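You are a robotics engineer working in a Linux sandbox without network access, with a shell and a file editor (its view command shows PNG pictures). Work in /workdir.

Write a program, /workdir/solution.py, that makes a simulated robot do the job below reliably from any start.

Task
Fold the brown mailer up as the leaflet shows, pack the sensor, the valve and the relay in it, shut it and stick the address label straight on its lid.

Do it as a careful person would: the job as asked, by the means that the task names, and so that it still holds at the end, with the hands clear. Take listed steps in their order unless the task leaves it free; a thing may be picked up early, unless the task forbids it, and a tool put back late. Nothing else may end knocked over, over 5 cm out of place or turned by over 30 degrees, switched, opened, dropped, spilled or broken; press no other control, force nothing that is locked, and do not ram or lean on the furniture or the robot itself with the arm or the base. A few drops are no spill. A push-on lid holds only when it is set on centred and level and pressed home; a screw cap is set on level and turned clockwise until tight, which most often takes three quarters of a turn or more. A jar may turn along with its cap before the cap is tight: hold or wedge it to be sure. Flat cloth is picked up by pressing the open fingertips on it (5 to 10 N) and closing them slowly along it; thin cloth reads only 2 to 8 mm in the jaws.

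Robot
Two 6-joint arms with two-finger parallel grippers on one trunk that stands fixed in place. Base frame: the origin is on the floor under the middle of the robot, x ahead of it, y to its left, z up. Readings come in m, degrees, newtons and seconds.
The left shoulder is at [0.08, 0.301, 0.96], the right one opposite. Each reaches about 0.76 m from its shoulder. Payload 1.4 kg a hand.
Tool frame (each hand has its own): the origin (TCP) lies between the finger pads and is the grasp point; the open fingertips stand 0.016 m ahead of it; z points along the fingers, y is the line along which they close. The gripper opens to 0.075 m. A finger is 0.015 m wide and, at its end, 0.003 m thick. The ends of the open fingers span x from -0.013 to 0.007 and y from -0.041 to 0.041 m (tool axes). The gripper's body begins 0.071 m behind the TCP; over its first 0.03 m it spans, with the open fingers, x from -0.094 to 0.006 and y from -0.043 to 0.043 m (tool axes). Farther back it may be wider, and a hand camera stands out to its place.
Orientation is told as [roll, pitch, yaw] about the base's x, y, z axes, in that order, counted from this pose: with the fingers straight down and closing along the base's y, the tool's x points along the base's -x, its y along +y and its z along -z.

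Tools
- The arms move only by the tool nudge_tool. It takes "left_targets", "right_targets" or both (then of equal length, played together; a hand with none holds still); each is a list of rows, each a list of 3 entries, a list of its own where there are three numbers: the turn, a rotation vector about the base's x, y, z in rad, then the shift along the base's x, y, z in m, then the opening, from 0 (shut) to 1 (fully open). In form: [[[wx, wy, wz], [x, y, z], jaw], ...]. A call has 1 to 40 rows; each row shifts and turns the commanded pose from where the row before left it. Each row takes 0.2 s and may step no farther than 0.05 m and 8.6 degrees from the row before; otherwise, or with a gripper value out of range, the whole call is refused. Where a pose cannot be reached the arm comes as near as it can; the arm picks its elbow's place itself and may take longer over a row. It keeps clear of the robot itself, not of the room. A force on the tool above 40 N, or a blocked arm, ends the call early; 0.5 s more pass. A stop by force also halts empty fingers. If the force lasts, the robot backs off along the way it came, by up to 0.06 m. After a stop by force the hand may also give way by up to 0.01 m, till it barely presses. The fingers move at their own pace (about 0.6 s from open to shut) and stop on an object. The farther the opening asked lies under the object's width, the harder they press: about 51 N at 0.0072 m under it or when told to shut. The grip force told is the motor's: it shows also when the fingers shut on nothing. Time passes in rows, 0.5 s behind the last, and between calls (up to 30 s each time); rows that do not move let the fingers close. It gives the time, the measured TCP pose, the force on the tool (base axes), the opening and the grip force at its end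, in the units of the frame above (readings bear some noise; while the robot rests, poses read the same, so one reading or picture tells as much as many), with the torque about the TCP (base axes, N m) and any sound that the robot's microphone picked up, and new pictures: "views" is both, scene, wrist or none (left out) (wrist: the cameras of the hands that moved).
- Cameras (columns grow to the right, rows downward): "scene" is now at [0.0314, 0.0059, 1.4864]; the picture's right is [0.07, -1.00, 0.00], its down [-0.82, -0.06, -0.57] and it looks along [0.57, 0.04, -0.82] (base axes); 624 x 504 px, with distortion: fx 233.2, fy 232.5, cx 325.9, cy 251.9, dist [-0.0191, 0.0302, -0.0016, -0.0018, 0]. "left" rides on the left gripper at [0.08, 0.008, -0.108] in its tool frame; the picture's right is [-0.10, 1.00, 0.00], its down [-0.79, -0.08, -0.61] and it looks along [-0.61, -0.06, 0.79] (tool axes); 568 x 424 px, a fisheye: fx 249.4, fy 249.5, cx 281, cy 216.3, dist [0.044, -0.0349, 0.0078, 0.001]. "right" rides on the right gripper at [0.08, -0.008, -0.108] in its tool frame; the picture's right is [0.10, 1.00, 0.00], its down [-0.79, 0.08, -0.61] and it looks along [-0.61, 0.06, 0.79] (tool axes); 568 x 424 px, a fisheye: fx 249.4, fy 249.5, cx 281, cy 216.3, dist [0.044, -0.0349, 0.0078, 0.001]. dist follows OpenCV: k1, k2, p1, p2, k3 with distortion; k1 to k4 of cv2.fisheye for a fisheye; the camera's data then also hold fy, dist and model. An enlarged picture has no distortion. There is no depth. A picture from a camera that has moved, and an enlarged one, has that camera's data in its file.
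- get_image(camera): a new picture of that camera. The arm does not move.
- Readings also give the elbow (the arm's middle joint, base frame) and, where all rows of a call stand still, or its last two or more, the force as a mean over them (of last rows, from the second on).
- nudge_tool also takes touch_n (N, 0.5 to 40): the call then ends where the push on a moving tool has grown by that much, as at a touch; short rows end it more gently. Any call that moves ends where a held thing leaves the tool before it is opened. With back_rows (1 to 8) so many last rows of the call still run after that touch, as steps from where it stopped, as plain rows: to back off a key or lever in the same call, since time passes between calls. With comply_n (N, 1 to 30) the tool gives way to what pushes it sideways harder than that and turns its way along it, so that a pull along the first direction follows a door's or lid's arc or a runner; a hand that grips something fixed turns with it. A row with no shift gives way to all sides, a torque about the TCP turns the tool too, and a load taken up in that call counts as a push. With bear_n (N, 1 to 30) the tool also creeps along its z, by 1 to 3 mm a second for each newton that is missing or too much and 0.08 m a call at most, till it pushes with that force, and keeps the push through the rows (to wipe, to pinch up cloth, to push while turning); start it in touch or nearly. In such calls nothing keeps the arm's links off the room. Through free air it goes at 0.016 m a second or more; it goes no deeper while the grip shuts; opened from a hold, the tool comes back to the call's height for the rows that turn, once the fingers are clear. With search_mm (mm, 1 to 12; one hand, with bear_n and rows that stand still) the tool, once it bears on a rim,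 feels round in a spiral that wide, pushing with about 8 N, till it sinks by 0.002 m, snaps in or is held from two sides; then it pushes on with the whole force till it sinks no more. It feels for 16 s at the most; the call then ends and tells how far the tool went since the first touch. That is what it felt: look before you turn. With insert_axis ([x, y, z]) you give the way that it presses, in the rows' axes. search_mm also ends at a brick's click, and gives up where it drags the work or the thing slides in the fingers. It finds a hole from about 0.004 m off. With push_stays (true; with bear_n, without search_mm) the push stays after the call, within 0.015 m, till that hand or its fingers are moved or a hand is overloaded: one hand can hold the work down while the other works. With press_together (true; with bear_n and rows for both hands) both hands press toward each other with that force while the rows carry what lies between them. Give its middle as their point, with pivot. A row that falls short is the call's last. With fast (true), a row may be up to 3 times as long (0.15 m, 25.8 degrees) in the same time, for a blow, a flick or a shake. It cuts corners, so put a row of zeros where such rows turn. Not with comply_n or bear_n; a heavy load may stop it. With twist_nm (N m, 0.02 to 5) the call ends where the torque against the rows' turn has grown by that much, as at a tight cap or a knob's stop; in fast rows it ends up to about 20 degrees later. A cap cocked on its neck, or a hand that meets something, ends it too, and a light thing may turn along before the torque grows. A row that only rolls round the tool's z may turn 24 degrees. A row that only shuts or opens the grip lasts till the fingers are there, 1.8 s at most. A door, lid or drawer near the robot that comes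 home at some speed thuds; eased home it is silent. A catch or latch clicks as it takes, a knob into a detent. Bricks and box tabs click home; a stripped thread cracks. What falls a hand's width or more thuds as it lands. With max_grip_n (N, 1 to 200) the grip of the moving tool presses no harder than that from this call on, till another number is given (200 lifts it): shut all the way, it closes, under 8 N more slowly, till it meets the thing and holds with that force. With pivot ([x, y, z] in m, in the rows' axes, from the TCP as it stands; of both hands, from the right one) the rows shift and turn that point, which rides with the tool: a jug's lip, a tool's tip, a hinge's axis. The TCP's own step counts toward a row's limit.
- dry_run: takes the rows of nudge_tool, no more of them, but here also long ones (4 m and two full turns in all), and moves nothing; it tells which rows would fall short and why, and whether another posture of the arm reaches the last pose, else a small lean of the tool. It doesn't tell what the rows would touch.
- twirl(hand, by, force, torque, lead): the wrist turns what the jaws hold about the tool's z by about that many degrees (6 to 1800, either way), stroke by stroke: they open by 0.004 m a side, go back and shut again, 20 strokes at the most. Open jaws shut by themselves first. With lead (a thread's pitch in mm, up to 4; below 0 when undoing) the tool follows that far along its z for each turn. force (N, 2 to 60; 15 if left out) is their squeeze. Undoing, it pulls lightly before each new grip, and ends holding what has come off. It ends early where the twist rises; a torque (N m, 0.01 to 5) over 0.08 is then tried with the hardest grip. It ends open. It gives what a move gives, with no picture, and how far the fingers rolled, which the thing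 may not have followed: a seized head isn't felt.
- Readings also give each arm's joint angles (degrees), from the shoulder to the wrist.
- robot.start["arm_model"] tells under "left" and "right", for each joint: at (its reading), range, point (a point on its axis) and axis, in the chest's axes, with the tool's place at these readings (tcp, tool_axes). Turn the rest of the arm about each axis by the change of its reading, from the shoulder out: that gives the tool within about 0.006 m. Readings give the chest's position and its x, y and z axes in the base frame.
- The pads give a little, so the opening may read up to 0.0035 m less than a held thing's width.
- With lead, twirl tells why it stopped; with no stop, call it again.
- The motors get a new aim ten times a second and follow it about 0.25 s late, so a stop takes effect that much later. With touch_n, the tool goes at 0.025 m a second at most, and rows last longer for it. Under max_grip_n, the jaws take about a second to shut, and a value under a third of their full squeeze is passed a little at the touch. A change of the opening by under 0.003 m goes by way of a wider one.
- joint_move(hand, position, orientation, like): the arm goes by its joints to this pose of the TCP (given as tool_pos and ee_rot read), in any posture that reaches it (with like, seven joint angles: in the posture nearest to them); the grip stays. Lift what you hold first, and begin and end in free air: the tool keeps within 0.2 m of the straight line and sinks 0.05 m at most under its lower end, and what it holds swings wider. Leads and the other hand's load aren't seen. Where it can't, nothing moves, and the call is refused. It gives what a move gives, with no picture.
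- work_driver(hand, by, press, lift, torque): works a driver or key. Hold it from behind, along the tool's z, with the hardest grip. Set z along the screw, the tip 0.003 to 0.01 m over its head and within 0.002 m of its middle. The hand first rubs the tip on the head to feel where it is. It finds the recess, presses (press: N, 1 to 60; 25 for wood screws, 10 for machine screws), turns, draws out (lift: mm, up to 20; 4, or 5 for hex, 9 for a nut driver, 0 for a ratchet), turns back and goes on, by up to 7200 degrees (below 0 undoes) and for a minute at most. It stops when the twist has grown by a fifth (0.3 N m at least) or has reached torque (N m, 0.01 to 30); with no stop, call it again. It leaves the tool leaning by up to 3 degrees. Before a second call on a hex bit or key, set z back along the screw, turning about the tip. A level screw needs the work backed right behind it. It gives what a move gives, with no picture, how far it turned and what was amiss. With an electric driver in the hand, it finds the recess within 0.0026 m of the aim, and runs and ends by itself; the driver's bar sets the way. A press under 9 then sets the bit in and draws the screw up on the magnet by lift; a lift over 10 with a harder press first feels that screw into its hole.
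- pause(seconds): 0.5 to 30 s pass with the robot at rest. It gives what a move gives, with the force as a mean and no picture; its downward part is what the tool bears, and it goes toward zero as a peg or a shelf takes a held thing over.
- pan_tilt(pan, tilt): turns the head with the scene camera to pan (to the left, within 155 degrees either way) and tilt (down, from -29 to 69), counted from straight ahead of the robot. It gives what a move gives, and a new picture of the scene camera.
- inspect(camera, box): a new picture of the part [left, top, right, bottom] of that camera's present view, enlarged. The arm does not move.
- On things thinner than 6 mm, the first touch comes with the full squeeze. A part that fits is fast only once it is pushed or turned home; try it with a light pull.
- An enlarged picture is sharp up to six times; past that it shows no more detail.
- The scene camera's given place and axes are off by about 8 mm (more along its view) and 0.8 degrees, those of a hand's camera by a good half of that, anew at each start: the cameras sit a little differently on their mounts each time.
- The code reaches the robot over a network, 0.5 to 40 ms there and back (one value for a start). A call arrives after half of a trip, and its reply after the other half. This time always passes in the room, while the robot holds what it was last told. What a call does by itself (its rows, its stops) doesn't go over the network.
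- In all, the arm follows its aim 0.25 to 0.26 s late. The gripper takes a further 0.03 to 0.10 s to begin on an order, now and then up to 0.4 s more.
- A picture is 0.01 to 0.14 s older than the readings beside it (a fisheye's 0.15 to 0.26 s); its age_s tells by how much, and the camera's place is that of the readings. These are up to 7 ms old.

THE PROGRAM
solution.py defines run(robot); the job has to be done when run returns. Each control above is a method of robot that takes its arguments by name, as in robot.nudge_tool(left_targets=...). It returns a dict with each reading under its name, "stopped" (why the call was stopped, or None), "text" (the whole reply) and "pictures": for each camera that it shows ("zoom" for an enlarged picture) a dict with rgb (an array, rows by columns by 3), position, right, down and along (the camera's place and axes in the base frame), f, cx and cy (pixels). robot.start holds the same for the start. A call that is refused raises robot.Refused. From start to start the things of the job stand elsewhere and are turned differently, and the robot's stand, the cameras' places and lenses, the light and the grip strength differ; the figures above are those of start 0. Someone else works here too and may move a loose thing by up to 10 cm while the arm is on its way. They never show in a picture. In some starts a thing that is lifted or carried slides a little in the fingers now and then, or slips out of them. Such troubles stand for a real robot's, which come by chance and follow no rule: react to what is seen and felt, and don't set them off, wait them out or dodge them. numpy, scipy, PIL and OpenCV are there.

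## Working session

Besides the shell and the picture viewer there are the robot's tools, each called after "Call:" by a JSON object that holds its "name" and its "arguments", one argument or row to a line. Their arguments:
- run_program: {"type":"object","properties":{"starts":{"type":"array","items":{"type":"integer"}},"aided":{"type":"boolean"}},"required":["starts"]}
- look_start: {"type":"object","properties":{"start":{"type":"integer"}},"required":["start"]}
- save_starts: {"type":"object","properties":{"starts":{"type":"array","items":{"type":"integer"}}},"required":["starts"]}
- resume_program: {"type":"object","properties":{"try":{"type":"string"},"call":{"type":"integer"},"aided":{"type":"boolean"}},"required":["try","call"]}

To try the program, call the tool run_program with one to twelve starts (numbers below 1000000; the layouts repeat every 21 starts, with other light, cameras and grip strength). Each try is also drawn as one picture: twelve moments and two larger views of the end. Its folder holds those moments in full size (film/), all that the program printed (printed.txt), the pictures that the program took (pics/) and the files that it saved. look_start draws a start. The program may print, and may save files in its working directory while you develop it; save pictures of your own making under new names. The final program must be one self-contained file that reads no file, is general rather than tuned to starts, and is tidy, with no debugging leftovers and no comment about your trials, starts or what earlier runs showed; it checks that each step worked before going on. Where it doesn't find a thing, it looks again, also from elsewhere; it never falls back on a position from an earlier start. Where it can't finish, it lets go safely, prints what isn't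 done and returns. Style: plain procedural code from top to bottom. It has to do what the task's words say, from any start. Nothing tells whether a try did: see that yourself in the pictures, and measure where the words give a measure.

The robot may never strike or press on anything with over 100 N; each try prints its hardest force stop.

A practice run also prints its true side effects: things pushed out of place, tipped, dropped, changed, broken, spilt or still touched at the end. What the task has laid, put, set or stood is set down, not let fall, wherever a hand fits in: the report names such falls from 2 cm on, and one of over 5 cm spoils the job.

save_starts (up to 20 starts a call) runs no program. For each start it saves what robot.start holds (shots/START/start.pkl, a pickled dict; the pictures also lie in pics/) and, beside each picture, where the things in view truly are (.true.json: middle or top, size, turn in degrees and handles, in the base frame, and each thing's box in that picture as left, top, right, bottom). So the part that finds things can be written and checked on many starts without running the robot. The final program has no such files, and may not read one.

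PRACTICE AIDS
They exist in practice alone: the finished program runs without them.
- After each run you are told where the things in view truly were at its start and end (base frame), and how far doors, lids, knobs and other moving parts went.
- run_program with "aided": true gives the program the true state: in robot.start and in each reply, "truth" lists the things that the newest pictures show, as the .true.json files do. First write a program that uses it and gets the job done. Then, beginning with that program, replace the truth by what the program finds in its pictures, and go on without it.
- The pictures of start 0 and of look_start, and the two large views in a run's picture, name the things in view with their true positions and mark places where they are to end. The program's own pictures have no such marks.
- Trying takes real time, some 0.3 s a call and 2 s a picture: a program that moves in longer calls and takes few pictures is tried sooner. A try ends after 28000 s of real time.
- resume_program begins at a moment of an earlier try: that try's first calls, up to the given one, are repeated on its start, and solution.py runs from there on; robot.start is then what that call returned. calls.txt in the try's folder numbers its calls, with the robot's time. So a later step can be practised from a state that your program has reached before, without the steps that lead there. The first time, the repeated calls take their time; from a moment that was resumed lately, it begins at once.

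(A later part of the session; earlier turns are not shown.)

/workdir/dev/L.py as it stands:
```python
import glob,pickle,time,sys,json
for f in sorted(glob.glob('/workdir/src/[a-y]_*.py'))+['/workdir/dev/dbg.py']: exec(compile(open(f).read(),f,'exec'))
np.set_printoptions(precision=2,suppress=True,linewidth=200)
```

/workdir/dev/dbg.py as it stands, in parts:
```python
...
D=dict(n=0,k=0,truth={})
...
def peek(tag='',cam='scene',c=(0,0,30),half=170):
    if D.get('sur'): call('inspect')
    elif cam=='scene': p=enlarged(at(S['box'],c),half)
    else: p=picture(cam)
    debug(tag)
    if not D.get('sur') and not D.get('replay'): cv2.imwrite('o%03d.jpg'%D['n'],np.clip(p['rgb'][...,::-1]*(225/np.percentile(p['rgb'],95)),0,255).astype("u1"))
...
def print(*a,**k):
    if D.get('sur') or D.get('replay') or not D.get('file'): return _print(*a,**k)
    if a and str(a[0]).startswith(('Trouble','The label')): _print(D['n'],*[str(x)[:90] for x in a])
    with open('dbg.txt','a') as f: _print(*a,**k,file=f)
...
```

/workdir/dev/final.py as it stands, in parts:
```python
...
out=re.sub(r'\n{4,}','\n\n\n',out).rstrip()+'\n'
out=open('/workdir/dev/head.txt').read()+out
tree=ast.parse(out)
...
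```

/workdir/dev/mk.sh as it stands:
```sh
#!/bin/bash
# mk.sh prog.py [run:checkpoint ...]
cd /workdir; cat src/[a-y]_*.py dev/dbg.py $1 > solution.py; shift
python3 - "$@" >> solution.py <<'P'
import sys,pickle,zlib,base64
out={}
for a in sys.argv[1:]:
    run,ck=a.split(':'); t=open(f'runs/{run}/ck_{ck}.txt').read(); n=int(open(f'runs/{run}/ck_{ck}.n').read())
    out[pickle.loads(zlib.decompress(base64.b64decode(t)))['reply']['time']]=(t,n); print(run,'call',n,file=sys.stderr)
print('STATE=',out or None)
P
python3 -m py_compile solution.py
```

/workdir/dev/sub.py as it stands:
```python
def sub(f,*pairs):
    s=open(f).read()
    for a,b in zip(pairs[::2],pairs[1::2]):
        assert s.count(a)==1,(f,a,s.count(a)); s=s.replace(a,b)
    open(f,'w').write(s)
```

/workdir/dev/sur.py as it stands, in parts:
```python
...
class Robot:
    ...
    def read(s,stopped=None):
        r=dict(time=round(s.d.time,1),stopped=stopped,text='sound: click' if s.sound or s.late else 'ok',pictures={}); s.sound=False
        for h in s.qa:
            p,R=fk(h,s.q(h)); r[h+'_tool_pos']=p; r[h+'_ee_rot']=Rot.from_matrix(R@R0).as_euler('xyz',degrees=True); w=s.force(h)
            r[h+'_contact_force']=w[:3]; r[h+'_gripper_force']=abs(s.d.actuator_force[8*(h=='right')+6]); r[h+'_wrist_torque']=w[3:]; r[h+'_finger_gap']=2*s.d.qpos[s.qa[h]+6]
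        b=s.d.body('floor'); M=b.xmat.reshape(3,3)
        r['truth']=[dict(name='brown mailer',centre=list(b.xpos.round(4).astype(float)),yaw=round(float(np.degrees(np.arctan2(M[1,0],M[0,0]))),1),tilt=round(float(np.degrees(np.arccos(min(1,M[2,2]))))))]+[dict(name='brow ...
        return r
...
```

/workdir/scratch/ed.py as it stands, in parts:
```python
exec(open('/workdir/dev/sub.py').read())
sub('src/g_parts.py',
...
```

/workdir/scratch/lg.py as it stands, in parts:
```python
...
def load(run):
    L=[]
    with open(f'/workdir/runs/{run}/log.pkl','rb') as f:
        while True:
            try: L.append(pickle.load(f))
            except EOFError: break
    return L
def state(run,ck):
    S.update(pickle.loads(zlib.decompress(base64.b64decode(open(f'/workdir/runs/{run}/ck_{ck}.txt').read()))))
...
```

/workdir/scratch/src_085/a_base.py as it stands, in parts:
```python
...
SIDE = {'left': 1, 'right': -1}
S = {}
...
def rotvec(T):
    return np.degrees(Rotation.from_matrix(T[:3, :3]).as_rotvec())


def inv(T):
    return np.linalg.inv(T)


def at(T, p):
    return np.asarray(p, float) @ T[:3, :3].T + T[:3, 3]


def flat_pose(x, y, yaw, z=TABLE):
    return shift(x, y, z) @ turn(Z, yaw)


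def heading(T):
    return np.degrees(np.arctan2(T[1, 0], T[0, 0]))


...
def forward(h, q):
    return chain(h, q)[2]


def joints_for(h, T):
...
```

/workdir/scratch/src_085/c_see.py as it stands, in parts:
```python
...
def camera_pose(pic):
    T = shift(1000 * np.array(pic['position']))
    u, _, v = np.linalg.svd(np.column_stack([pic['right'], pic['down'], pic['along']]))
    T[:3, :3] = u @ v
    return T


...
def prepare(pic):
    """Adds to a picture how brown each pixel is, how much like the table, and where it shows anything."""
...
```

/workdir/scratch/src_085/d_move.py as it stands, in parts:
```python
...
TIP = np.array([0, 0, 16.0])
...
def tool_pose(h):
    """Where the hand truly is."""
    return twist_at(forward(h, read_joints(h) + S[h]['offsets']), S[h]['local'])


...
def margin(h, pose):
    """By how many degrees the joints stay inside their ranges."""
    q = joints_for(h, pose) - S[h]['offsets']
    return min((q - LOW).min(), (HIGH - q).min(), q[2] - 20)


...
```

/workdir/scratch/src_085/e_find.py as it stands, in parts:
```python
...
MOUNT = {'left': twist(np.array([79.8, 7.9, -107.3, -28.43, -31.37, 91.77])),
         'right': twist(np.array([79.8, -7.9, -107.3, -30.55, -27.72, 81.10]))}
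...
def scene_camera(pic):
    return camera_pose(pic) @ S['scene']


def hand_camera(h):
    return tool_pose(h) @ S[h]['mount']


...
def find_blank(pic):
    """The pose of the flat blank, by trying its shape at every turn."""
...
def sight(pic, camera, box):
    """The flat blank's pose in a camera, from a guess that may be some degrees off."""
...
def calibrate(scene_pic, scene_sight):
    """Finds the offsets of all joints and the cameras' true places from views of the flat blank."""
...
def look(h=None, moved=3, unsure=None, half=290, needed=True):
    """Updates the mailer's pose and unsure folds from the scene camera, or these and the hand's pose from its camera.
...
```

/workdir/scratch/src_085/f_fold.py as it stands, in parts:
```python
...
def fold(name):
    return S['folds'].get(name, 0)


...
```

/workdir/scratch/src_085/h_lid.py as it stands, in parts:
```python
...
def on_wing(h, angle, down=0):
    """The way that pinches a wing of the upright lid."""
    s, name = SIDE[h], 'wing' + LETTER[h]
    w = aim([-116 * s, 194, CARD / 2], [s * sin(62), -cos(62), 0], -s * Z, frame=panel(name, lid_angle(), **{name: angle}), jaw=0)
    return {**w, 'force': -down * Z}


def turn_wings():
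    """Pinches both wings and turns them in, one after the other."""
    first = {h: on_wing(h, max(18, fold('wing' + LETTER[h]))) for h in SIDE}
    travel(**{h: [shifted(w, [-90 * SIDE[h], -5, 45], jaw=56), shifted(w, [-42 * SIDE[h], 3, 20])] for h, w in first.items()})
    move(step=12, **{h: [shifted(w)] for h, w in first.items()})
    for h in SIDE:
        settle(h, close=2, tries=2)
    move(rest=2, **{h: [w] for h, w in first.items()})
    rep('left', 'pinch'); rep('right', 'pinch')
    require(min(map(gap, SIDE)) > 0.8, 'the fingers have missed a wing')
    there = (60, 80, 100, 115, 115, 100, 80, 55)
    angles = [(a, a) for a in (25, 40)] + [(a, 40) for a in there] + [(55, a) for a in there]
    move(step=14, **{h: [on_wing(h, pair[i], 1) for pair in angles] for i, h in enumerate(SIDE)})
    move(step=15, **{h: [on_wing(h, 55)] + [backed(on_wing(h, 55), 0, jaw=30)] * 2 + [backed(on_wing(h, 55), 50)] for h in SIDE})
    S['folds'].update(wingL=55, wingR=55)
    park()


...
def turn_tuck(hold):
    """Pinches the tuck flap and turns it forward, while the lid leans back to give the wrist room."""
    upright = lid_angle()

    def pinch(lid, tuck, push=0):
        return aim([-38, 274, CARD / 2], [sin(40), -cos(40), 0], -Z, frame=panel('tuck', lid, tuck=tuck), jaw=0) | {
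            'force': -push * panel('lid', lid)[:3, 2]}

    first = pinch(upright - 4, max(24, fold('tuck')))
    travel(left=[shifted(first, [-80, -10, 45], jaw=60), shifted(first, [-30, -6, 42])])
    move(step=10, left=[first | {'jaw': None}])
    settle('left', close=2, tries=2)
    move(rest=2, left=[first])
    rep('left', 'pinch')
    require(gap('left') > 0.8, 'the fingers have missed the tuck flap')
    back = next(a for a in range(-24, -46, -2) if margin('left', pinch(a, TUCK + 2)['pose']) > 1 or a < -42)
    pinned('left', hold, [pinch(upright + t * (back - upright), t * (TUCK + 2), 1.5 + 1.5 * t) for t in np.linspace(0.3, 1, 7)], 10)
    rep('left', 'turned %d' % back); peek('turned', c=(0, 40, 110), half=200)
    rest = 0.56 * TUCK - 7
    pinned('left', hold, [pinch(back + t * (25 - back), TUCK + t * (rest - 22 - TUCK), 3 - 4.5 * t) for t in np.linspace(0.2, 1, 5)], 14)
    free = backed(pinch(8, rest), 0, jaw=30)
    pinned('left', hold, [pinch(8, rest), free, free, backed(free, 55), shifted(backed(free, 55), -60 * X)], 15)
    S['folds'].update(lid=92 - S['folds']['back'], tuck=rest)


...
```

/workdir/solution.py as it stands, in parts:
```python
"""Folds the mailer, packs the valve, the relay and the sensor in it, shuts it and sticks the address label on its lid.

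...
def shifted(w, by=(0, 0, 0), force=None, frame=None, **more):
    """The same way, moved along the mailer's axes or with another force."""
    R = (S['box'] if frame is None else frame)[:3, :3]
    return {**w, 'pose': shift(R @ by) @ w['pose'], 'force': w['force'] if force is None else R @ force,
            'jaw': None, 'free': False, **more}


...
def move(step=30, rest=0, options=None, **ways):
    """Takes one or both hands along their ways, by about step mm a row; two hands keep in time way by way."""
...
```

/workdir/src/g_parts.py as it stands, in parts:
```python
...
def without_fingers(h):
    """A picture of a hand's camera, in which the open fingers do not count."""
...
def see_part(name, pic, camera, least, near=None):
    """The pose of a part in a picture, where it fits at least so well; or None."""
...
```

View /workdir/runs/085_start252014/film.png

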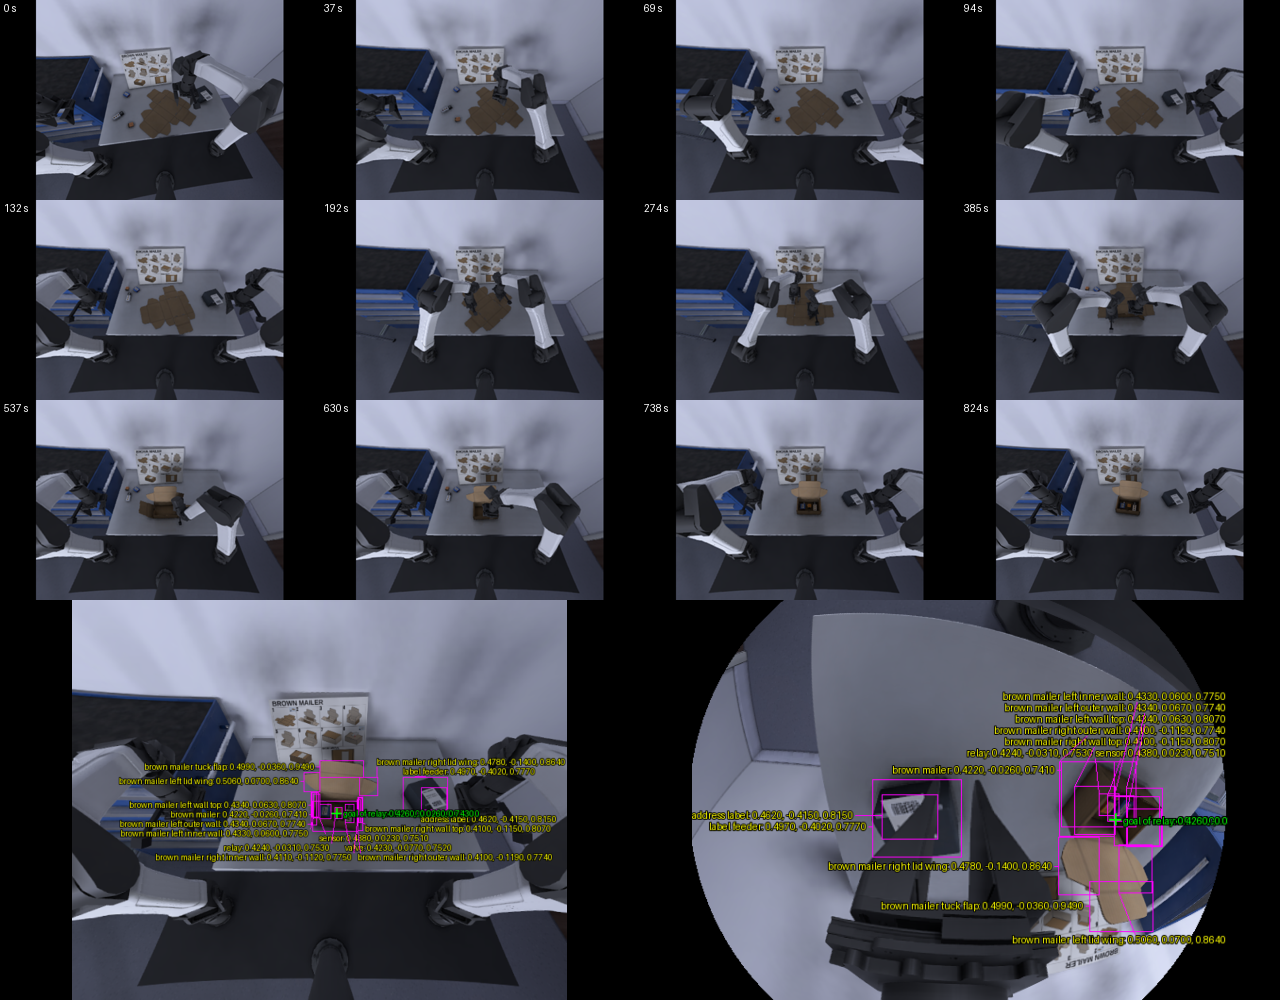

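```bash
cd /workdir; sed -n 95,231p src/e_find.py; python3 dev/pp.py 085_start252014 4 380 254 264 273 277 289 295 302 305 309 312 318 323 337 342 351 365
```

```text
    """Finds the flat blank with the scene camera, and by it that camera's true height and tilt."""
    for pan, tilt in ((0, 58), (15, 50), (-15, 64)):
        S['view'] = prepare(dict(call('pan_tilt', pan=pan, tilt=tilt)['pictures']['scene']))
        box = find_blank(S['view'])
        if box is None:
            continue
        pic = enlarged(at(box, [0, 70, 0]), 330)
        T = sight(pic, scene_camera(pic), box)
        if T is not None:
            S['box'] = box
            return pic, T
    raise Failed('the flat mailer is not to be seen')


def calibrate(scene_pic, scene_sight):
    """Finds the offsets of all joints and the cameras' true places from views of the flat blank."""
    views = []
    centre = at(S['box'], [0, 30, 0])
    for h, s in SIDE.items():
        mounts = []
        for yaw, lean, height in ((20, (0, 0), 70), (80, (0, -0.3), 90), (-35, (0.3, -0.2), 100), (45, (0.1, 0), 60)):
            frame = flat_pose(np.clip(centre[0], 380, 440), s * max(s * centre[1] + 20, -30), -s * yaw)
            travel(**{h: [aim([-40, 0, height], [lean[0], s * lean[1], -1], Y, frame=frame, jaw=OPEN)]})
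            pic = picture(h)
            mounts.append(fit_mount(h, pic))
            T = sight(pic, hand_camera(h), S['box'])
            if T is not None:
                views.append((h, read_joints(h), T))
        travel(**{h: [aside(h)]})
        mounts = [m for m in mounts if m is not None]
        if not mounts or sum(v[0] == h for v in views) < 2:
            raise Failed('the %s camera does not show the blank and the fingers' % h)
        S[h]['mount'] = shift(np.median([m[:3, 3] for m in mounts], 0) - MOUNT[h][:3, 3]) @ MOUNT[h]

    def misses(v):
        box = S['box'] @ flat_pose(*v[:3], 0)
        scene = inv(camera_pose(scene_pic)) @ box @ inv(scene_sight)
        out = [scene[:3, 3] / 6, rotvec(scene) / 0.5, v[3:] / 2]
        for h, q, T in views:
            seen = box @ inv(S[h]['mount'] @ T)
            told = forward(h, q + (v[3:9] if h == 'left' else v[9:]))
            out += [(seen - told)[:3, 3] / 1.5, rotvec(seen @ inv(told)) / [0.4, 0.4, 0.8], (seen - forward(h, q))[:3, 3] / 10]
        return np.concatenate(out)

    fit = least_squares(misses, np.zeros(15), loss='soft_l1')
    v = fit.x
    S['box'] = S['box'] @ flat_pose(*v[:3], 0)
    S['scene'] = inv(camera_pose(scene_pic)) @ S['box'] @ inv(scene_sight)
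    for h, offsets in (('left', v[3:9]), ('right', v[9:])):
        S[h]['offsets'] = offsets
        S[h]['way'] = way(forward(h, S[h]['q'] + offsets))
    debug('calibration', v[3:9], v[9:], [S[h]['mount'][:3, 3] - MOUNT[h][:3, 3] for h in SIDE], round(np.sqrt(np.mean(fit.fun ** 2)), 2), len(views))


def look(h=None, moved=3, unsure=None, half=290, needed=True):
    """Updates the mailer's pose and unsure folds from the scene camera, or these and the hand's pose from its camera.

    Returns the share of the outline that fits; a needed look fails where that is small.
    """
    unsure = unsure or {}
    pic = S['picture'] = picture(h) if h else enlarged(at(S['box'], [0, 40, 60]), half)
    if h:
        S[h]['local'] = np.zeros(6)
    camera = tool_pose(h) if h else scene_camera(pic)

    def state(v):
        folds = {**S['folds'], **{name: S['folds'].get(name, 0) + a for name, a in zip(unsure, v[9:])}}
        return S['box'] @ flat_pose(*v[:3], 0), folds

    def explain(v):
        box, folds = state(v)
        return [inv(twist_at(camera, v[3:9]) @ S[h]['mount'] if h else camera @ twist(v[3:9])) @ box], folds

    own = np.array([1.5, 1.5, 2, 0.6, 0.6, 1] if h else [0.3] * 3 + [0.03] * 3)
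    share, v, strained = 0, None, True
    for far, loose in ((moved, 1), (moved, 5)) if h else ((moved, 1), (20, 1), (50, 1)):
        spread = np.r_[far, far, min(far / 2.5, 12), loose * own, list(unsure.values())]
        fit = (fit_outline([pic], explain, spread, (30, 20) * (loose > 1) + (20, 12, 7, 4, 3, 3)) if h else
               fit_outline([pic], explain, spread, (12, 7, 4, 3, 3), fit_shape(pic, explain, spread)))
        if fit[1] > share + (-0.05 if strained else 0.1):
            v, share = fit
        strained = not h and np.linalg.norm(v[:2]) > 3 * far
        if share > (0.8 if h else 0.6) and not strained:
            break
    debug('look', h or '', v[:3], v[3:9] if h else dict(zip(unsure, [round(state(v)[1][k]) for k in unsure])), round(share, 2), overlay=(pic, explain(v)[0][0], state(v)[1]))
    if share > 0.4:
        S['box'], S['folds'] = state(v)
        if h:
            S[h]['local'] = v[3:9]
    if h:
        S[h]['way'] = {**S[h]['way'], 'pose': twist_at(forward(h, S[h]['q'] + S[h]['offsets']), S[h]['local'] - S[h]['trim'])}
    require(share > 0.4 or not needed, 'the mailer does not look as it should')
    return share


def choose(unsure, *guesses):
    """Looks with each of some guesses at the folds, and keeps the one that fits best."""
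    box, folds, fits = S['box'], S['folds'], []
    for guess in guesses:
        S.update(box=box, folds=folds | guess)
        fits.append((look(moved=15, unsure=unsure, needed=False), S['box'], S['folds']))
    share, S['box'], S['folds'] = max(fits, key=lambda fit: fit[0])
    require(share > 0.4, 'the mailer does not look as it should')


def see_fold(name, edges, angles):
    """Measures a fold by the cut edges of its panel in the last picture; tells whether they show."""
    T = inv(scene_camera(S['picture'])) @ S['box']
    plain = np.array([min(fluting(S['picture'], T, {**S['folds'], name: a}, name, edge) for edge in edges) for a in angles])
    if plain.max() > 0.07:
        S['folds'][name] = angles[(plain > 0.85 * plain.max()) & (abs(angles - angles[plain.argmax()]) < 7)].mean()
    debug('edge', name, round(plain.max(), 2), fold(name))
    return plain.max() > 0.07


def front_edge(h):
    return [(-15 * SIDE[h], -124), (-85 * SIDE[h], -124)]


def see_front_wall():
    if not see_fold('front', [front_edge(h) for h in SIDE], FRONT_ANGLES):
        choose(dict(front=8, front_earL=10, front_earR=10), {}, dict(front=0, front_earL=0, front_earR=0))
    return fold('front')


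def see_front_ear(h):
    edge = [(-SIDE[h] * x, -y) for x, y in ((100, 120.5), (120, 120.5), (141, 108.7))]
    see_fold('front_ear' + LETTER[h], [edge], np.arange(-60, 121, 3))
    return fold('front_ear' + LETTER[h])


def flap_shows(h):
    """Whether the last picture shows card beside a side wall."""
    points = [[(-SIDE[h] * x, y, 0) for x in (120, 130, 140)] for y in range(-40, 41, 10)]
    return sample(S['picture']['brown'], project(S['picture'], at(inv(scene_camera(S['picture'])) @ S['box'], points))).mean() > 0.3
```

View /workdir/scratch/m.png

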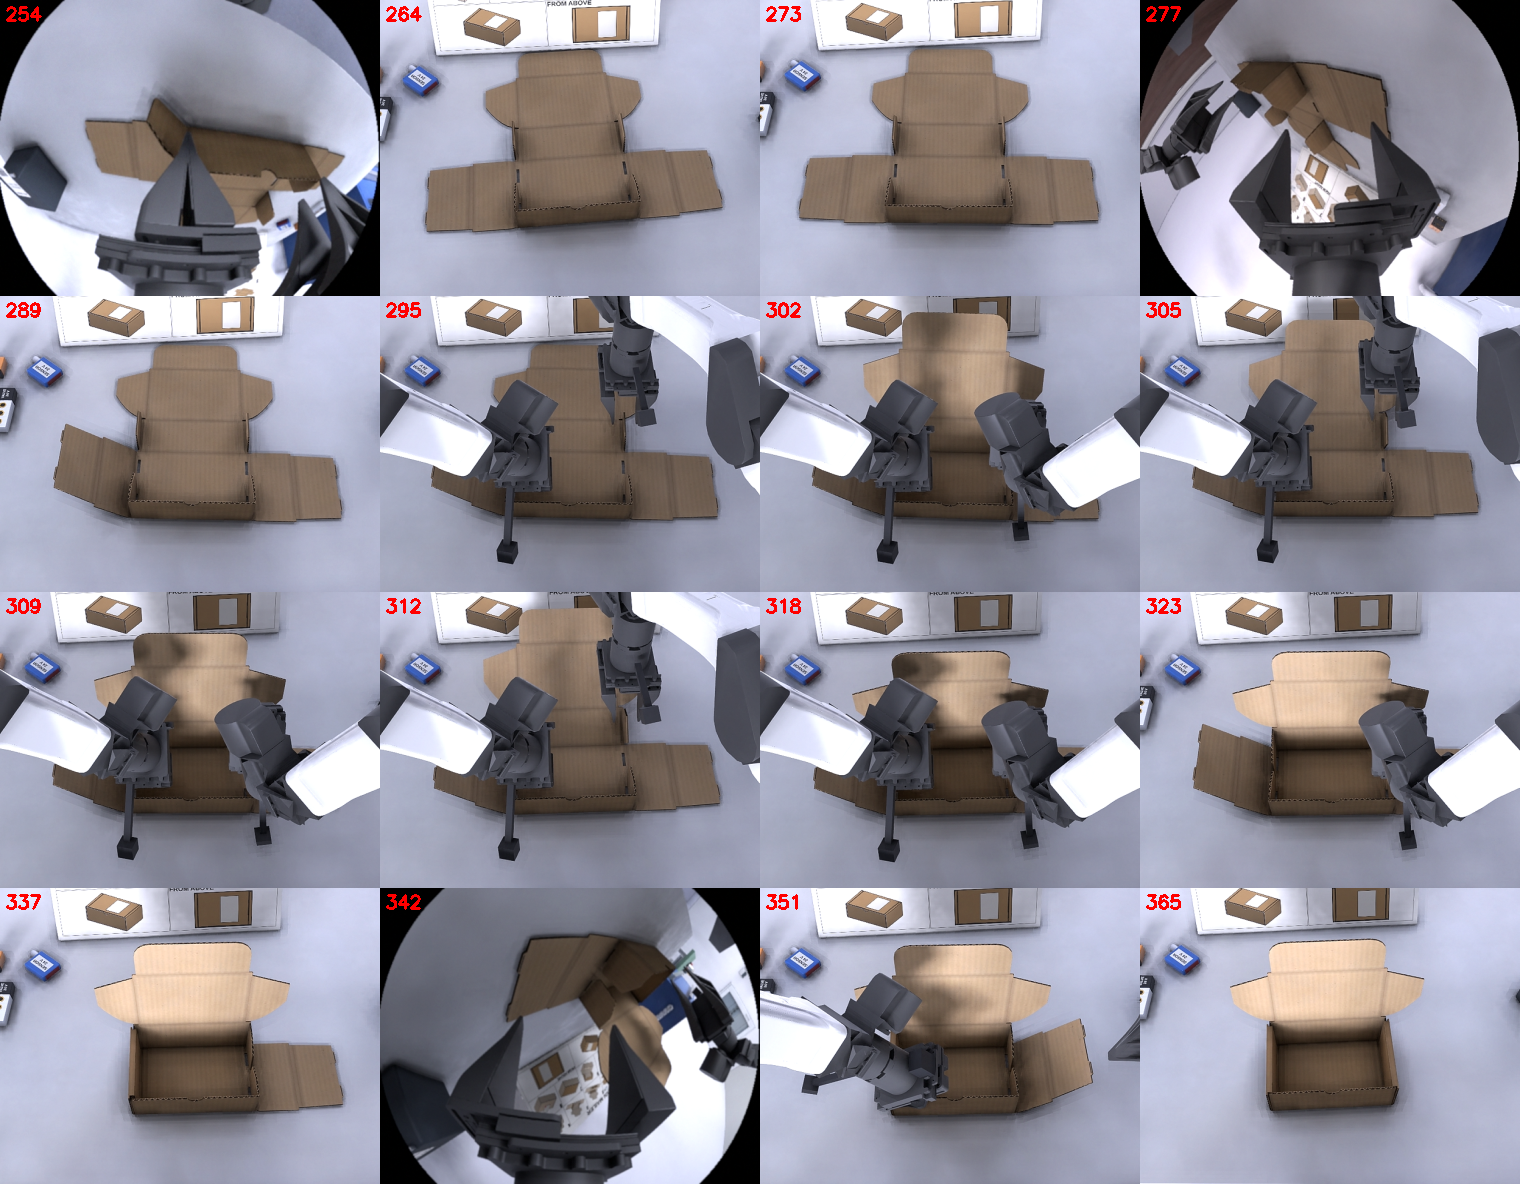

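```bash
cd /workdir; cat scratch/lg.py; grep -n "def enlarged" -A16 src/*.py | cut -d- -f3- ; grep -n "def prepare" -A6 src/*.py; grep -n "def park\b" -A8 src/*.py; grep -n "def check" -A8 src/*.py; grep -n "def picture" -A8 src/*.py; grep -n "def view_lid" -A14 src/*.py; ls runs/085_start252014/pics/*.png | head -16 | xargs -n1 basename | tr '\n' ' '; cat runs/085_start252014/pics/443_zoom.json
```

```text
exec(open('/workdir/dev/L.py').read())
def load(run):
    L=[]
    with open(f'/workdir/runs/{run}/log.pkl','rb') as f:
        while True:
            try: L.append(pickle.load(f))
            except EOFError: break
    return L
def state(run,ck):
    S.update(pickle.loads(zlib.decompress(base64.b64decode(open(f'/workdir/runs/{run}/ck_{ck}.txt').read()))))
def pics(run):
    out=[]
    for n,r in load(run):
        for k,p in r.get('pictures',{}).items():
            p=dict(p); p['rgb']=cv2.imdecode(p['rgb'],1); p['truth']={t['name']:t for t in r.get('truth') or []}; p['key']=k; out.append(p)
    return out
def bright(im,q=93): return np.clip(im*(225/np.percentile(im,q)),0,255).astype('u1')
src/e_find.py:22:def enlarged(place, half):
    """An enlarged picture of what the scene camera sees round a place."""
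    view = S['view']
    p = at(inv(scene_camera(view)), place)
    u, v = project(view, p)
    size = view['f'] * half / p[2]
    height, width = view['rgb'].shape[:2]
    box = np.clip([u - size, v - 0.8 * size, u + size, v + 0.8 * size], 0, [width - 1, height - 1] * 2)
    return prepare(dict(call('inspect', camera='scene', box=[int(b) for b in box])['pictures']['zoom']))


def from_above(pic, camera, image, height=0, scale=3):
    """An image of a camera laid on the table's plane; rows run along x and columns along y, scale mm each."""
    x, y = np.mgrid[100:900:scale, -700:700:scale].astype(float)
    return sample(image, project(pic, at(inv(camera), np.stack([x, y, np.full_like(x, TABLE + height)], -1))))


src/c_see.py:32:def prepare(pic):
src/c_see.py-33-    """Adds to a picture how brown each pixel is, how much like the table, and where it shows anything."""
src/c_see.py-34-    rgb = pic['rgb'].astype(np.float32)
src/c_see.py-35-    red, green, blue = np.moveaxis(cv2.GaussianBlur(rgb, (0, 0), 0.8) + 4, -1, 0)
src/c_see.py-36-    warm, mid = np.log(red / blue), np.log(green / blue)
src/c_see.py-37-    valid = np.ones(warm.shape, np.uint8)
src/c_see.py-38-    if 'fish' in str(pic.get('model')):
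src/f_fold.py:7:def park():
src/f_fold.py-8-    travel(**{h: [parked(h)] for h in SIDE})
src/f_fold.py-9-
src/f_fold.py-10-
src/f_fold.py-11-def check(moved=8, **unsure):
src/f_fold.py-12-    """Parks the hands and looks at the mailer; the keywords tell by how much its folds may differ from what was meant."""
src/f_fold.py-13-    park()
src/f_fold.py-14-    return look(moved=moved, unsure=unsure)
src/f_fold.py-15-
src/f_fold.py:11:def check(moved=8, **unsure):
src/f_fold.py-12-    """Parks the hands and looks at the mailer; the keywords tell by how much its folds may differ from what was meant."""
src/f_fold.py-13-    park()
src/f_fold.py-14-    return look(moved=moved, unsure=unsure)
src/f_fold.py-15-
src/f_fold.py-16-
src/f_fold.py-17-def fold(name):
src/f_fold.py-18-    return S['folds'].get(name, 0)
src/f_fold.py-19-
src/e_find.py:9:def picture(camera):
src/e_find.py-10-    call('pause', seconds=0.5)
src/e_find.py-11-    return prepare(dict(call('get_image', camera=camera)['pictures'][camera]))
src/e_find.py-12-
src/e_find.py-13-
src/e_find.py-14-def scene_camera(pic):
src/e_find.py-15-    return camera_pose(pic) @ S['scene']
src/e_find.py-16-
src/e_find.py-17-
src/h_lid.py:240:def view_lid():
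src/h_lid.py-241-    """Measures from the side how far the lid is shut, and where the box stands for the left hand."""
src/h_lid.py-242-    def folds(lid):
src/h_lid.py-243-        return {**S['folds'], 'lid': lid + 90 - fold('back'), 'tuck': 85 if lid > 66 else 52}
src/h_lid.py-244-
src/h_lid.py-245-    travel(left=[aim([-125, 0, 170], X - Z, Y, jaw=OPEN)])
src/h_lid.py-246-    pic = without_fingers('left')
src/h_lid.py-247-    T, worth = inv(hand_camera('left')) @ S['box'], (pic['brown'] - 0.4) * pic['valid']
src/h_lid.py-248-    S['folds'] = folds(max(range(10, 92, 3), key=lambda lid: (mailer_mask(pic, T, panel_poses(folds(lid))) * worth).sum()))
src/h_lid.py-249-    debug('lid', lid_angle())
src/h_lid.py-250-    look('left', 6, dict(back=3, lid=5, tuck=6))
src/h_lid.py-251-    debug('lid', lid_angle(), fold('back'), fold('tuck'))
src/h_lid.py-252-    S['left']['local'] = np.zeros(6)
src/h_lid.py-253-
src/h_lid.py-254-
000_left.png 000_right.png 000_scene.png 002_scene.png 003_zoom.png 007_left.png 010_left.png 014_left.png 018_left.png 023_right.png 027_right.png 031_right.png 034_right.png 038_scene.png 039_zoom.png 040_zoom.png {"position": [0.0284, -0.0001, 1.483], "right": [-0.0012, -1.0, 0.0], "down": [-0.8483, 0.001, -0.5296], "along": [0.5296, -0.0006, -0.8483], "f": 1275.8, "cx": 269.9, "cy": 163.2, "age_s": 0.023}
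```

```bash
cd /workdir; cat dev/L.py | head -30; grep -n "MOUNT" src/*.py | cut -c1-200 | head; cat > scratch/rp.py <<'E'
exec(open('/workdir/scratch/lg.py').read())
import json,glob,sys
run=sys.argv[1]
def P(n):
    f=glob.glob(f'/workdir/runs/{run}/pics/{n:03d}_*.png')[0]
    p=json.load(open(f[:-4]+'.json')); p['rgb']=cv2.imread(f)[...,::-1].copy(); return prepare(p)
state('083_start309','10'); folds=dict(S['folds']); print(folds)
Q=[]
def travel(**k): pass
last={}
def picture(c):
    p=P(Q.pop(0)); last[c]=p; return p
def enlarged(*a): return P(Q.pop(0))
def read_joints(h): return joints_for(h,camera_pose(last[h])@inv(MOUNT[h]))
OV=[]
def debug(*a,overlay=None,**k):
    print(*[np.round(x,1) if isinstance(x,np.ndarray) else x for x in a])
S.update(scene=np.eye(4),folds={})
for h in SIDE: S[h].update(offsets=np.zeros(6),local=np.zeros(6),mount=MOUNT[h])
S['view']=P(2); S['box']=find_blank(S['view']); pic=P(3); T=sight(pic,scene_camera(pic),S['box'])
Q+=[7,10,14,18,23,27,31,34]; calibrate(pic,T); print(S['scene'][:3,3],rotvec(S['scene']),S['box'][:3,3],heading(S['box']))
S['folds']=folds; S['box']=flat_pose(385,-30,-90)
Q+=[365]; look(moved=50,unsure=dict(back=4,lid=3)); print(S['box'][:3,3],heading(S['box']),fold('back'),fold('lid'))
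S['box']=flat_pose(418,-30,-90)
for n in (374,396,419,442):
    Q+=[n]; look(moved=5,unsure=dict(lid=4)); print(n,S['box'][:3,3],heading(S['box']),fold('back'),fold('lid'))
for h in SIDE:
    w=on_wing(h,18); q=joints_for(h,w['pose']); print(h,at(inv(S['box'])@w['pose'],TIP),np.round(q-S[h]['offsets']),margin(h,w['pose']), 'corr',at(forward(h,q),TIP)-at(forward(h,q-S[h]['offsets']),TIP))
for n in (454,465,477):
    Q+=[n]; look(moved=15,unsure=dict(lid=35,wingL=35,wingR=35)); print(n,S['box'][:3,3],heading(S['box']),fold('back'),fold('lid'))
pickle.dump({k:v for k,v in S.items() if k not in('view','picture','robot')},open('/workdir/scratch/rp.pkl','wb'))
E
time python3 scratch/rp.py 085_start252014
```

```text
import glob,pickle,time,sys,json
for f in sorted(glob.glob('/workdir/src/[a-y]_*.py'))+['/workdir/dev/dbg.py']: exec(compile(open(f).read(),f,'exec'))
np.set_printoptions(precision=2,suppress=True,linewidth=200)
src/d_move.py:34:                    trim=np.zeros(6), jaw=OPEN, way=way(T), mount=MOUNT[h])
src/e_find.py:3:MOUNT = {'left': twist(np.array([79.8, 7.9, -107.3, -28.43, -31.37, 91.77])),
src/e_find.py:66:        return project(pic, at(inv(shift(v) @ MOUNT[h]), points))
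src/e_find.py:80:    return shift(v) @ MOUNT[h] if (abs(fit.fun) < 1).sum() > 0.7 * len(edge) else None
src/e_find.py:127:        S[h]['mount'] = shift(np.median([m[:3, 3] for m in mounts], 0) - MOUNT[h][:3, 3]) @ MOUNT[h]
src/e_find.py:146:    debug('calibration', v[3:9], v[9:], [S[h]['mount'][:3, 3] - MOUNT[h][:3, 3] for h in SIDE], round(np.sqrt(np.mean(fit.fun ** 2)), 2), len(views))
{'back_earL': np.float64(95.18118587243252), 'front': np.float64(89.5), 'front_earL': np.float64(93.0), 'front_earR': np.float64(91.5), 'back_earR': np.float64(94.79617074891023), 'lid': np.float64(1.0755431699447437), 'outerL': 90, 'floor': 0, 'back': np.float64(83.92805764950121), 'topL': 90, 'innerL': 90, 'outerR': 90, 'topR': 90, 'innerR': 90}
calibration [-0.5  1.2 -1.9  2.9 -0.9 -2.4] [-0.8 -0.8  1.1 -0.8 -1.4  0.4] [array([-2.03, -1.39, -6.26]), array([-3.27,  1.11,  7.26])] 0.56 8
[-0.67  0.65 -1.21] [ 0.16  0.03 -1.03] [ 445.5  -108.77  740.  ] 44.479346696589836
look  [-27.3 -11.8   4.2] {'back': 84, 'lid': 1} 0.74
[373.15  -2.67 740.  ] -85.78231777703415 83.58085186846529 1.4488286224428568
look  [-0.7 -3.2  0.3] {'lid': 2} 0.72
374 [414.85 -29.29 740.  ] -89.6840615448889 83.58085186846529 1.5429806791219325
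look  [ 0.1  0.2 -0. ] {'lid': 1} 0.72
396 [415.08 -29.43 740.  ] -89.72180581346545 83.58085186846529 1.4926637081546439
look  [-0.  -0.4 -0.1] {'lid': 1} 0.72
419 [414.72 -29.43 740.  ] -89.81475089711181 83.58085186846529 1.4746686687987842
look  [ 0.   0.1 -0. ] {'lid': 1} 0.72
442 [414.79 -29.43 740.  ] -89.81599985264009 83.58085186846529 1.4518206794560027
left [-114.37   62.08  136.72] [ 13.  24. 113.   1.  40. -35.] 38.342880170999806 corr [ 1.7   2.72 -2.76]
right [114.37  62.08 136.72] [  4.  26. 108.  17.  36. -51.] 33.77580752456329 corr [-2.08 -2.41  4.32]
look  [ 6.   2.3 -5.7] {'lid': 2, 'wingL': -2, 'wingR': 3} 0.7
454 [417.13 -35.43 740.  ] -95.55007883967359 83.58085186846529 1.9508012265911319
look  [ 1.4  4.1 -5.7] {'lid': 2, 'wingL': -2, 'wingR': 2} 0.7
465 [421.07 -37.17 740.  ] -101.23940411717018 83.58085186846529 2.2113046210122334
look  [ 2.7  1.5 -5.6] {'lid': 2, 'wingL': -2, 'wingR': 2} 0.69
477 [421.97 -40.15 740.  ] -106.8573931926382 83.58085186846529 2.1510568365606835
real	0m4.513s
user	0m4.559s
sys	0m0.072s
```

```bash
cd /workdir; ls runs/085_start21000/pics/*.png | head -16 | xargs -n1 basename | tr '\n' ' '; python3 - <<'E'
s=open('/workdir/scratch/rp.py').read()
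s=s[:s.index("S['folds']=folds")].replace("Q+=[7,10,14,18,23,27,31,34];","Q+=[int(f.split('/')[-1][:3]) for f in sorted(glob.glob(f'/workdir/runs/{run}/pics/*t.png'))][2:10];")
open('/workdir/scratch/rp0.py','w').write(s)
E
cat > scratch/rp2.py <<'E'
exec(open('/workdir/scratch/rp0.py').read())
S['front']=240; S['edge']=520
for name,a,b in (('sensor',282,286),('valve',304,308),('relay',328,331)):
    pic=P(a); part=see_part(name,pic,scene_camera(pic),0.4); print(part[:3,3],heading(part))
    Q+=[b]; pic=without_fingers('left'); seen=see_part(name,pic,hand_camera('left'),0.39,part); print('  seen',seen[:3,3]-part[:3,3],heading(seen),'q',read_joints('left'),'tool',at(tool_pose('left'),[0,0,8]),tool_pose('left')[:3,2])
E
python3 scratch/rp2.py 085_start21000; grep -h -B6 "packed.* False" runs/0[5678]*/dbg.txt | grep -E "carry|seen|grip|packed|STOP|left the" | cut -c1-220 | tail -40; grep -h "held thing left" runs/*/dbg.txt runs/*/printed.txt | cut -c1-200 | tail -12
```

```text
000_left.png 000_right.png 000_scene.png 002_scene.png 003_zoom.png 006_left.png 010_left.png 014_left.png 018_left.png 023_right.png 026_right.png 030_right.png 034_right.png 038_scene.png 039_zoom.png 040_zoom.png {'back_earL': np.float64(95.18118587243252), 'front': np.float64(89.5), 'front_earL': np.float64(93.0), 'front_earR': np.float64(91.5), 'back_earR': np.float64(94.79617074891023), 'lid': np.float64(1.0755431699447437), 'outerL': 90, 'floor': 0, 'back': np.float64(83.92805764950121), 'topL': 90, 'innerL': 90, 'outerR': 90, 'topR': 90, 'innerR': 90}
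calibration [-0.8  0.8 -1.2  2.8  2.1 -0.6] [ 0.7 -2.   3.6 -3.8 -0.9  1.2] [array([ 0.41, -1.08, -4.87]), array([ 8.71, -0.11, -6.56])] 0.88 8
[5.01 1.78 5.42] [ 0.1  -0.31 -0.36] [407.77  83.47 740.  ] -53.19532155564085
part sensor 0.6 364 505 207
[364.47 504.87 740.  ] -153.00000000020705
part sensor 0.45 361 515 204
part sensor 0.44 361 515 204
  seen [-3.91 10.04  0.  ] -156.00000000020404 q [-34.29  12.86 136.2   -5.36  83.79  -7.15] tool [361.52 503.54 808.46] [ 0.5   0.26 -0.83]
part valve 0.27 351 61 267
part valve 0.35 349 477 36
part valve 0.28 393 90 180
part valve 0.7 568 367 39
part valve 0.32 730 5 93
[567.53 367.2  740.  ] 38.999999999961
part valve 0.68 567 372 36
part valve 0.68 566 372 36
  seen [-0.64  5.14  0.  ] 35.999999999964 q [ -3.02  40.82  90.21  16.61 106.18  27.27] tool [565.86 369.45 811.29] [ 0.45  0.34 -0.82]
part relay 0.77 290 424 96
part relay 0.29 408 87 267
[290.38 423.57 740.  ] 95.99999999990399
part relay 0.75 284 432 96
part relay 0.73 284 433 96
  seen [-6.37  8.44  0.  ] 95.99999999990399 q [-13.16   5.27 141.32  25.63 122.71  80.42] tool [286.74 422.08 811.11] [-0.06  0.57 -0.82]
[319] grip l at [-341.5  100.5   12.6] miss [ 0.9  1.7 -0.9] rot [ 0.3 -0.4  0.2] F [0.8 0.2 3.8] gap 0.3 grip 42
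[324] packed sensor False None [('v', [-55.0, 4.0, 12.0], 91, 0), ('r', [52.0, 10.0, 13.0], 90, 0)] | Rwalltop=89 Rfrontear=90 Router=90 Rinner=91 Rbackear=90 Lwalltop=88 Llidwing=1 Lfrontear=90 box[2. 0. 1.] y-1 t0
[344] seen (array([1.3, 2.4]), -3) | Lbackear=90 Lwalltop=88 Louter=90 Linner=91 Lfrontear=90 back=84 Rwalltop=89 box[-1. -6.  1.] y0 t0
[348] grip l at [-381.8   80.    14.3] miss [0.2 0.2 0.8] rot [ 0.2  0.1 -0.2] F [0.2 1.1 1.2] gap 0.5 grip 46
[353] packed relay False None [('v', [-48.0, 6.0, 12.0], 89, 0)] | Lwalltop=88 Lfrontear=90 Louter=90 Linner=91 Rwalltop=89 Rfrontear=90 Lbackear=90 box[-1. -6.  1.] y0 t0
[275] seen (array([-3.6, -1.1]), 0) | Lbackear=90 Lwalltop=87 Louter=90 Linner=92 Lfrontear=90 back=84 front=91 box[-1.  1.  1.] y1 t0
[279] grip l at [-299.6   94.9   13.6] miss [2.1 0.4 0.1] rot [ 0.4 -0.3 -0.1] F [-0.4  0.4  2. ] gap 0.0 grip 46
[284] packed valve False None [] | Rwalltop=88 Rfrontear=90 Router=90 Rinner=92 Rbackear=90 Lwalltop=87 Lfrontear=90 box[-1.  1.  1.] y1 t0
[281] seen (array([ 3., 12.]), 0) | Lbackear=90 Louter=90 Lwalltop=88 Linner=91 Lfrontear=90 Rwalltop=88 back=84 box[ 0. -3.  1.] y-1 t0
[285] grip l at [-368.1  102.7   13. ] miss [-0.5  0.2 -0.5] rot [ 0.1 -0.   0.2] F [-1.  -1.1  3.4] gap 26.4 grip 58
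  ! 286 ['stopped in row 5 (left hand): the held thing left the tool; the commanded pose is now the measured one']
[291] packed valve False None [] | Rwalltop=88 Rfrontear=90 Router=90 Rinner=91 Rbackear=90 Lwalltop=88 Lfrontear=90 box[-0. -3.  1.] y-1 t0
[295]  l at [-204.2  356.    23.6] miss [1.7 2.8 2.6] rot [ 0.6 -0.5 -0.4] F [-0.9 -6.6  5.3] gap 0.1 grip 42
[300] packed relay False None [('v', [-50.0, 6.0, 12.0], -91, 0)] | Rwalltop=87 Rfrontear=90 Router=90 Rinner=92 Rbackear=90 Lwalltop=87 Lfrontear=90 Louter=90 box[-2.  3.  1.] y0 t0
[306]  l at [-208.   350.    24.2] miss [ 1.5 -0.4  3.2] rot [-0.1 -0.5 -0.3] F [-0.7 -2.2  5.2] gap 0.4 grip 42
[311] packed relay False None [('v', [-50.0, 6.0, 12.0], -91, 0)] | Rwalltop=87 Rfrontear=90 Router=90 Rinner=92 Rbackear=90 Lwalltop=87 Lfrontear=90 Louter=90 box[-2.  3.  1.] y0 t0
[317]  l at [-212.1  350.2   24.7] miss [1.9 2.1 3.7] rot [ 0.4 -0.6 -0.4] F [0.3 0.9 4. ] gap 0.1 grip 42
[322] packed relay False None [('v', [-50.0, 6.0, 12.0], -91, 0)] | Rwalltop=87 Rfrontear=90 Router=90 Rinner=92 Lwalltop=87 Rbackear=90 Lfrontear=90 Louter=90 box[-2.  3.  1.] y0 t0
[328]  l at [-222.3  340.3   25.6] miss [ 1.3 -0.1  4.6] rot [ 0.4 -0.2 -0.1] F [-0.1  1.6  5.1] gap 0.0 grip 40
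[333] packed relay False None [('v', [-50.0, 6.0, 12.0], -91, 0)] | Rwalltop=87 Rfrontear=90 Router=90 Rinner=92 Lwalltop=87 Rbackear=90 Lfrontear=90 Louter=90 box[-2.  3.  1.] y0 t0
[336]  l at [-224.4  340.9   24.7] miss [1.2 2.4 3.7] rot [ 0.3 -0.3 -0.2] F [-0.3 -4.6  5.9] gap 0.0 grip 37
[341] packed relay False None [('v', [-50.0, 6.0, 12.0], -91, 0)] | Rwalltop=87 Rfrontear=90 Router=90 Rinner=92 Rbackear=90 Lwalltop=87 Lfrontear=90 Louter=90 box[-2.  3.  1.] y0 t0
[345] seen (array([ 2.2, -4.2]), 12) | Lbackear=90 Lwalltop=87 Louter=90 back=84 Linner=92 Rwalltop=87 Rfrontear=90 box[-2.  3.  1.] y0 t0
[349] grip l at [-237.1  314.5   18.3] miss [-1.   3.   4.8] rot [0.9 0.3 0.4] F [-1.1 -2.1  0.4] gap 46.1 grip 54
[355] down l at [-255.    88.7   15.8] miss [0.7 1.5 2.3] rot [0.7 0.1 0.1] F [-0.9 -1.4  2.6] gap 46.1 grip 54
[362] packed relay False None [('v', [-50.0, 6.0, 12.0], -91, 0)] | Rwalltop=87 Rfrontear=90 Router=90 Rinner=92 Lwalltop=87 Rbackear=90 Lfrontear=90 Louter=90 box[-2.  3.  1.] y0 t0
[303] seen (array([ 3.7, -0.7]), 0) | Lbackear=90 Lwalltop=89 Louter=90 Linner=90 Lfrontear=90 back=84 box[ 4. -3.  1.] y-1 t0
[307] grip l at [-295.   146.    14.2] miss [-0.1  0.8  0.7] rot [ 0.2 -0.2 -0.1] F [0.3 0.7 2.5] gap 26.4 grip 55
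  ! 310 ['stopped in row 7 (left hand): the held thing left the tool; the commanded pose is now the measured one']
[315] packed valve False None [] | Rwalltop=88 Lwalltop=89 Rfrontear=90 Lfrontear=90 Router=90 Louter=90 Rinner=91 box[ 4. -3.  1.] y-1 t0
[319] seen (array([ 1.7, -0.7]), 0) | Lwalltop=89 Louter=90 Lfrontear=90 Linner=90 Lbackear=90 front=91 back=84 box[ 4. -3.  1.] y-1 t0
[323] grip l at [-205.5  -18.2   15.1] miss [-1.6  1.4  1.6] rot [ 0.8 -0.4 -0.3] F [-0.2 -0.2  3.4] gap 26.4 grip 55
  ! 325 ['stopped in row 1 (left hand): the held thing left the tool; the commanded pose is now the measured one']
[329] packed valve False None [] | Lwalltop=89 Lfrontear=90 Rwalltop=88 Rfrontear=90 Louter=90 Router=90 Linner=90 box[ 4. -3.  1.] y-1 t0
[300]  l at [-205.8  382.2   19.8] miss [-0.5  0.4  3.8] rot [ 1.4 -0.3  0.2] F [-0.7 -3.1  3.1] gap 0.0 grip 38
[305] packed relay False None [('v', [-51.0, 6.0, 12.0], -93, 0)] | Rwalltop=88 Rfrontear=90 Router=90 Rinner=91 Rbackear=90 Lwalltop=87 Lfrontear=90 box[-2.  2.  1.] y1 t0
[309] seen (array([2. , 0.8]), 9) | Lbackear=90 Lwalltop=87 Louter=90 Linner=92 back=84 Lfrontear=90 Rwalltop=88 box[-2.  2.  1.] y1 t0
[312] grip l at [-225.8  234.7   17.3] miss [0.6 0.9 3.8] rot [ 0.4 -0.3 -0.3] F [-0.5  0.1  2.3] gap 27.3 grip 55
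[317] down l at [-259.9   90.3   16.8] miss [0.3 1.2 3.3] rot [ 0.8 -0.1  0.1] F [ 0.1 -0.5  3.8] gap 27.1 grip 54
[324] packed relay False None [('v', [-51.0, 6.0, 12.0], -93, 0)] | Rwalltop=88 Rfrontear=90 Router=90 Rinner=91 Rbackear=90 Lwalltop=87 Lfrontear=90 box[-2.  2.  1.] y1 t0
  ! 222 ['stopped in row 3 (left hand): the held thing left the tool; the commanded pose is now the measured one']
  ! 278 ['stopped in row 3 (left hand): the held thing left the tool; the commanded pose is now the measured one']
  ! 226 ['stopped in row 3 (left hand): the held thing left the tool; the commanded pose is now the measured one']
  ! 268 ['stopped in row 3 (left hand): the held thing left the tool; the commanded pose is now the measured one']
  ! 296 ['stopped in row 3 (right hand): the held thing left the tool; the commanded pose is now the measured one']
  ! 266 ['stopped in row 3 (left hand): the held thing left the tool; the commanded pose is now the measured one']
  ! 49 ['stopped in row 4 (left hand): the held thing left the tool; the commanded pose is now the measured one']
<run_path>.Failed: a move ended short: stopped in row 4 (left hand): the held thing left the tool; the commanded pose is now the measured one
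  ! 169 ['stopped in row 6 (left hand): the held thing left the tool; the commanded pose is now the measured one']
  ! 211 ['stopped in row 3 (right hand): the held thing left the tool; the commanded pose is now the measured one']
  ! 264 ['stopped in row 1 (left hand): the held thing left the tool; the commanded pose is now the measured one']
  ! 334 ['stopped in row 3 (right hand): the held thing left the tool; the commanded pose is now the measured one']
```

```bash
cd /workdir; python3 - <<'E'
exec(open('/workdir/dev/sub.py').read())
sub('src/h_lid.py',
"[-90 * SIDE[h], -5, 45], jaw=56), shifted(w, [-42 * SIDE[h], 3, 20])]","[-90 * SIDE[h], 8, 45], jaw=72), shifted(w, [-48 * SIDE[h], 14, 20])]",
"move(step=12, **{h: [shifted(w)] for h, w in first.items()})","move(step=12, **{h: [shifted(w, [-10 * SIDE[h], 12, 4]), shifted(w)] for h, w in first.items()})",
"    move(rest=2, **{h: [w] for h, w in first.items()})","    move(rest=3, **{h: [w] for h, w in first.items()})",
"shifted(first, [-80, -10, 45], jaw=60), shifted(first, [-30, -6, 42])","shifted(first, [-80, -2, 45], jaw=72), shifted(first, [-30, 2, 42])",
"    move(rest=2, left=[first])","    move(rest=3, left=[first])")
sub('dev/head.txt','the valve, the relay and the sensor','the sensor, the valve and the relay')
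E
cat dev/head.txt; cat > dev/e33.py <<'E'
UNTIL=18
_travel=travel
def travel(**k):
    if D.get('lost'):
        D['lost']=0; peek('lost',cam='left'); peek('lost',c=(-350,-80,0),half=250)
    _travel(**k)
_call=call
def call(name,**k):
    r=_call(name,**k)
    if S.get('carried') and 'held thing left' in str(r.get('stopped')): D['lost']=1
    return r
_settle=settle
def settle(h,*a,**k):
    _settle(h,*a,**k)
    if S['step']==14:
        keep=S['box'],S['folds'],dict(S[h])
        look(h,1,needed=False)
        S['box'],S['folds'],S[h]=keep; debug('local was',S[h]['local'],'trim',S[h]['trim'])
E
cat dev/e32.py >> dev/e33.py; dev/mk.sh dev/e33.py; grep -n "^def call\|^_call\|^def travel\|^def settle\|_travel\|_settle" solution.py
```

```text
"""Folds the mailer, packs the sensor, the valve and the relay in it, shuts it and sticks the address label on its lid.

The cameras fit a model of the mailer's panels to what they see. That gives its pose, its folds and the true places of the
hands; after each step it tells whether the step has worked. The steps are listed in STEPS, near the end.
"""
423:def call(name, **arguments):
593:def settle(h, axes=(1, 1, 1), close=0.8, tries=3):
611:def travel(**ways):
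2456:_call=call
2457:def call(name,**kw):
2515:_travel=travel
2516:def travel(**k):
2519:    _travel(**k)
2520:_call=call
2521:def call(name,**k):
2525:_settle=settle
2526:def settle(h,*a,**k):
2527:    _settle(h,*a,**k)
```

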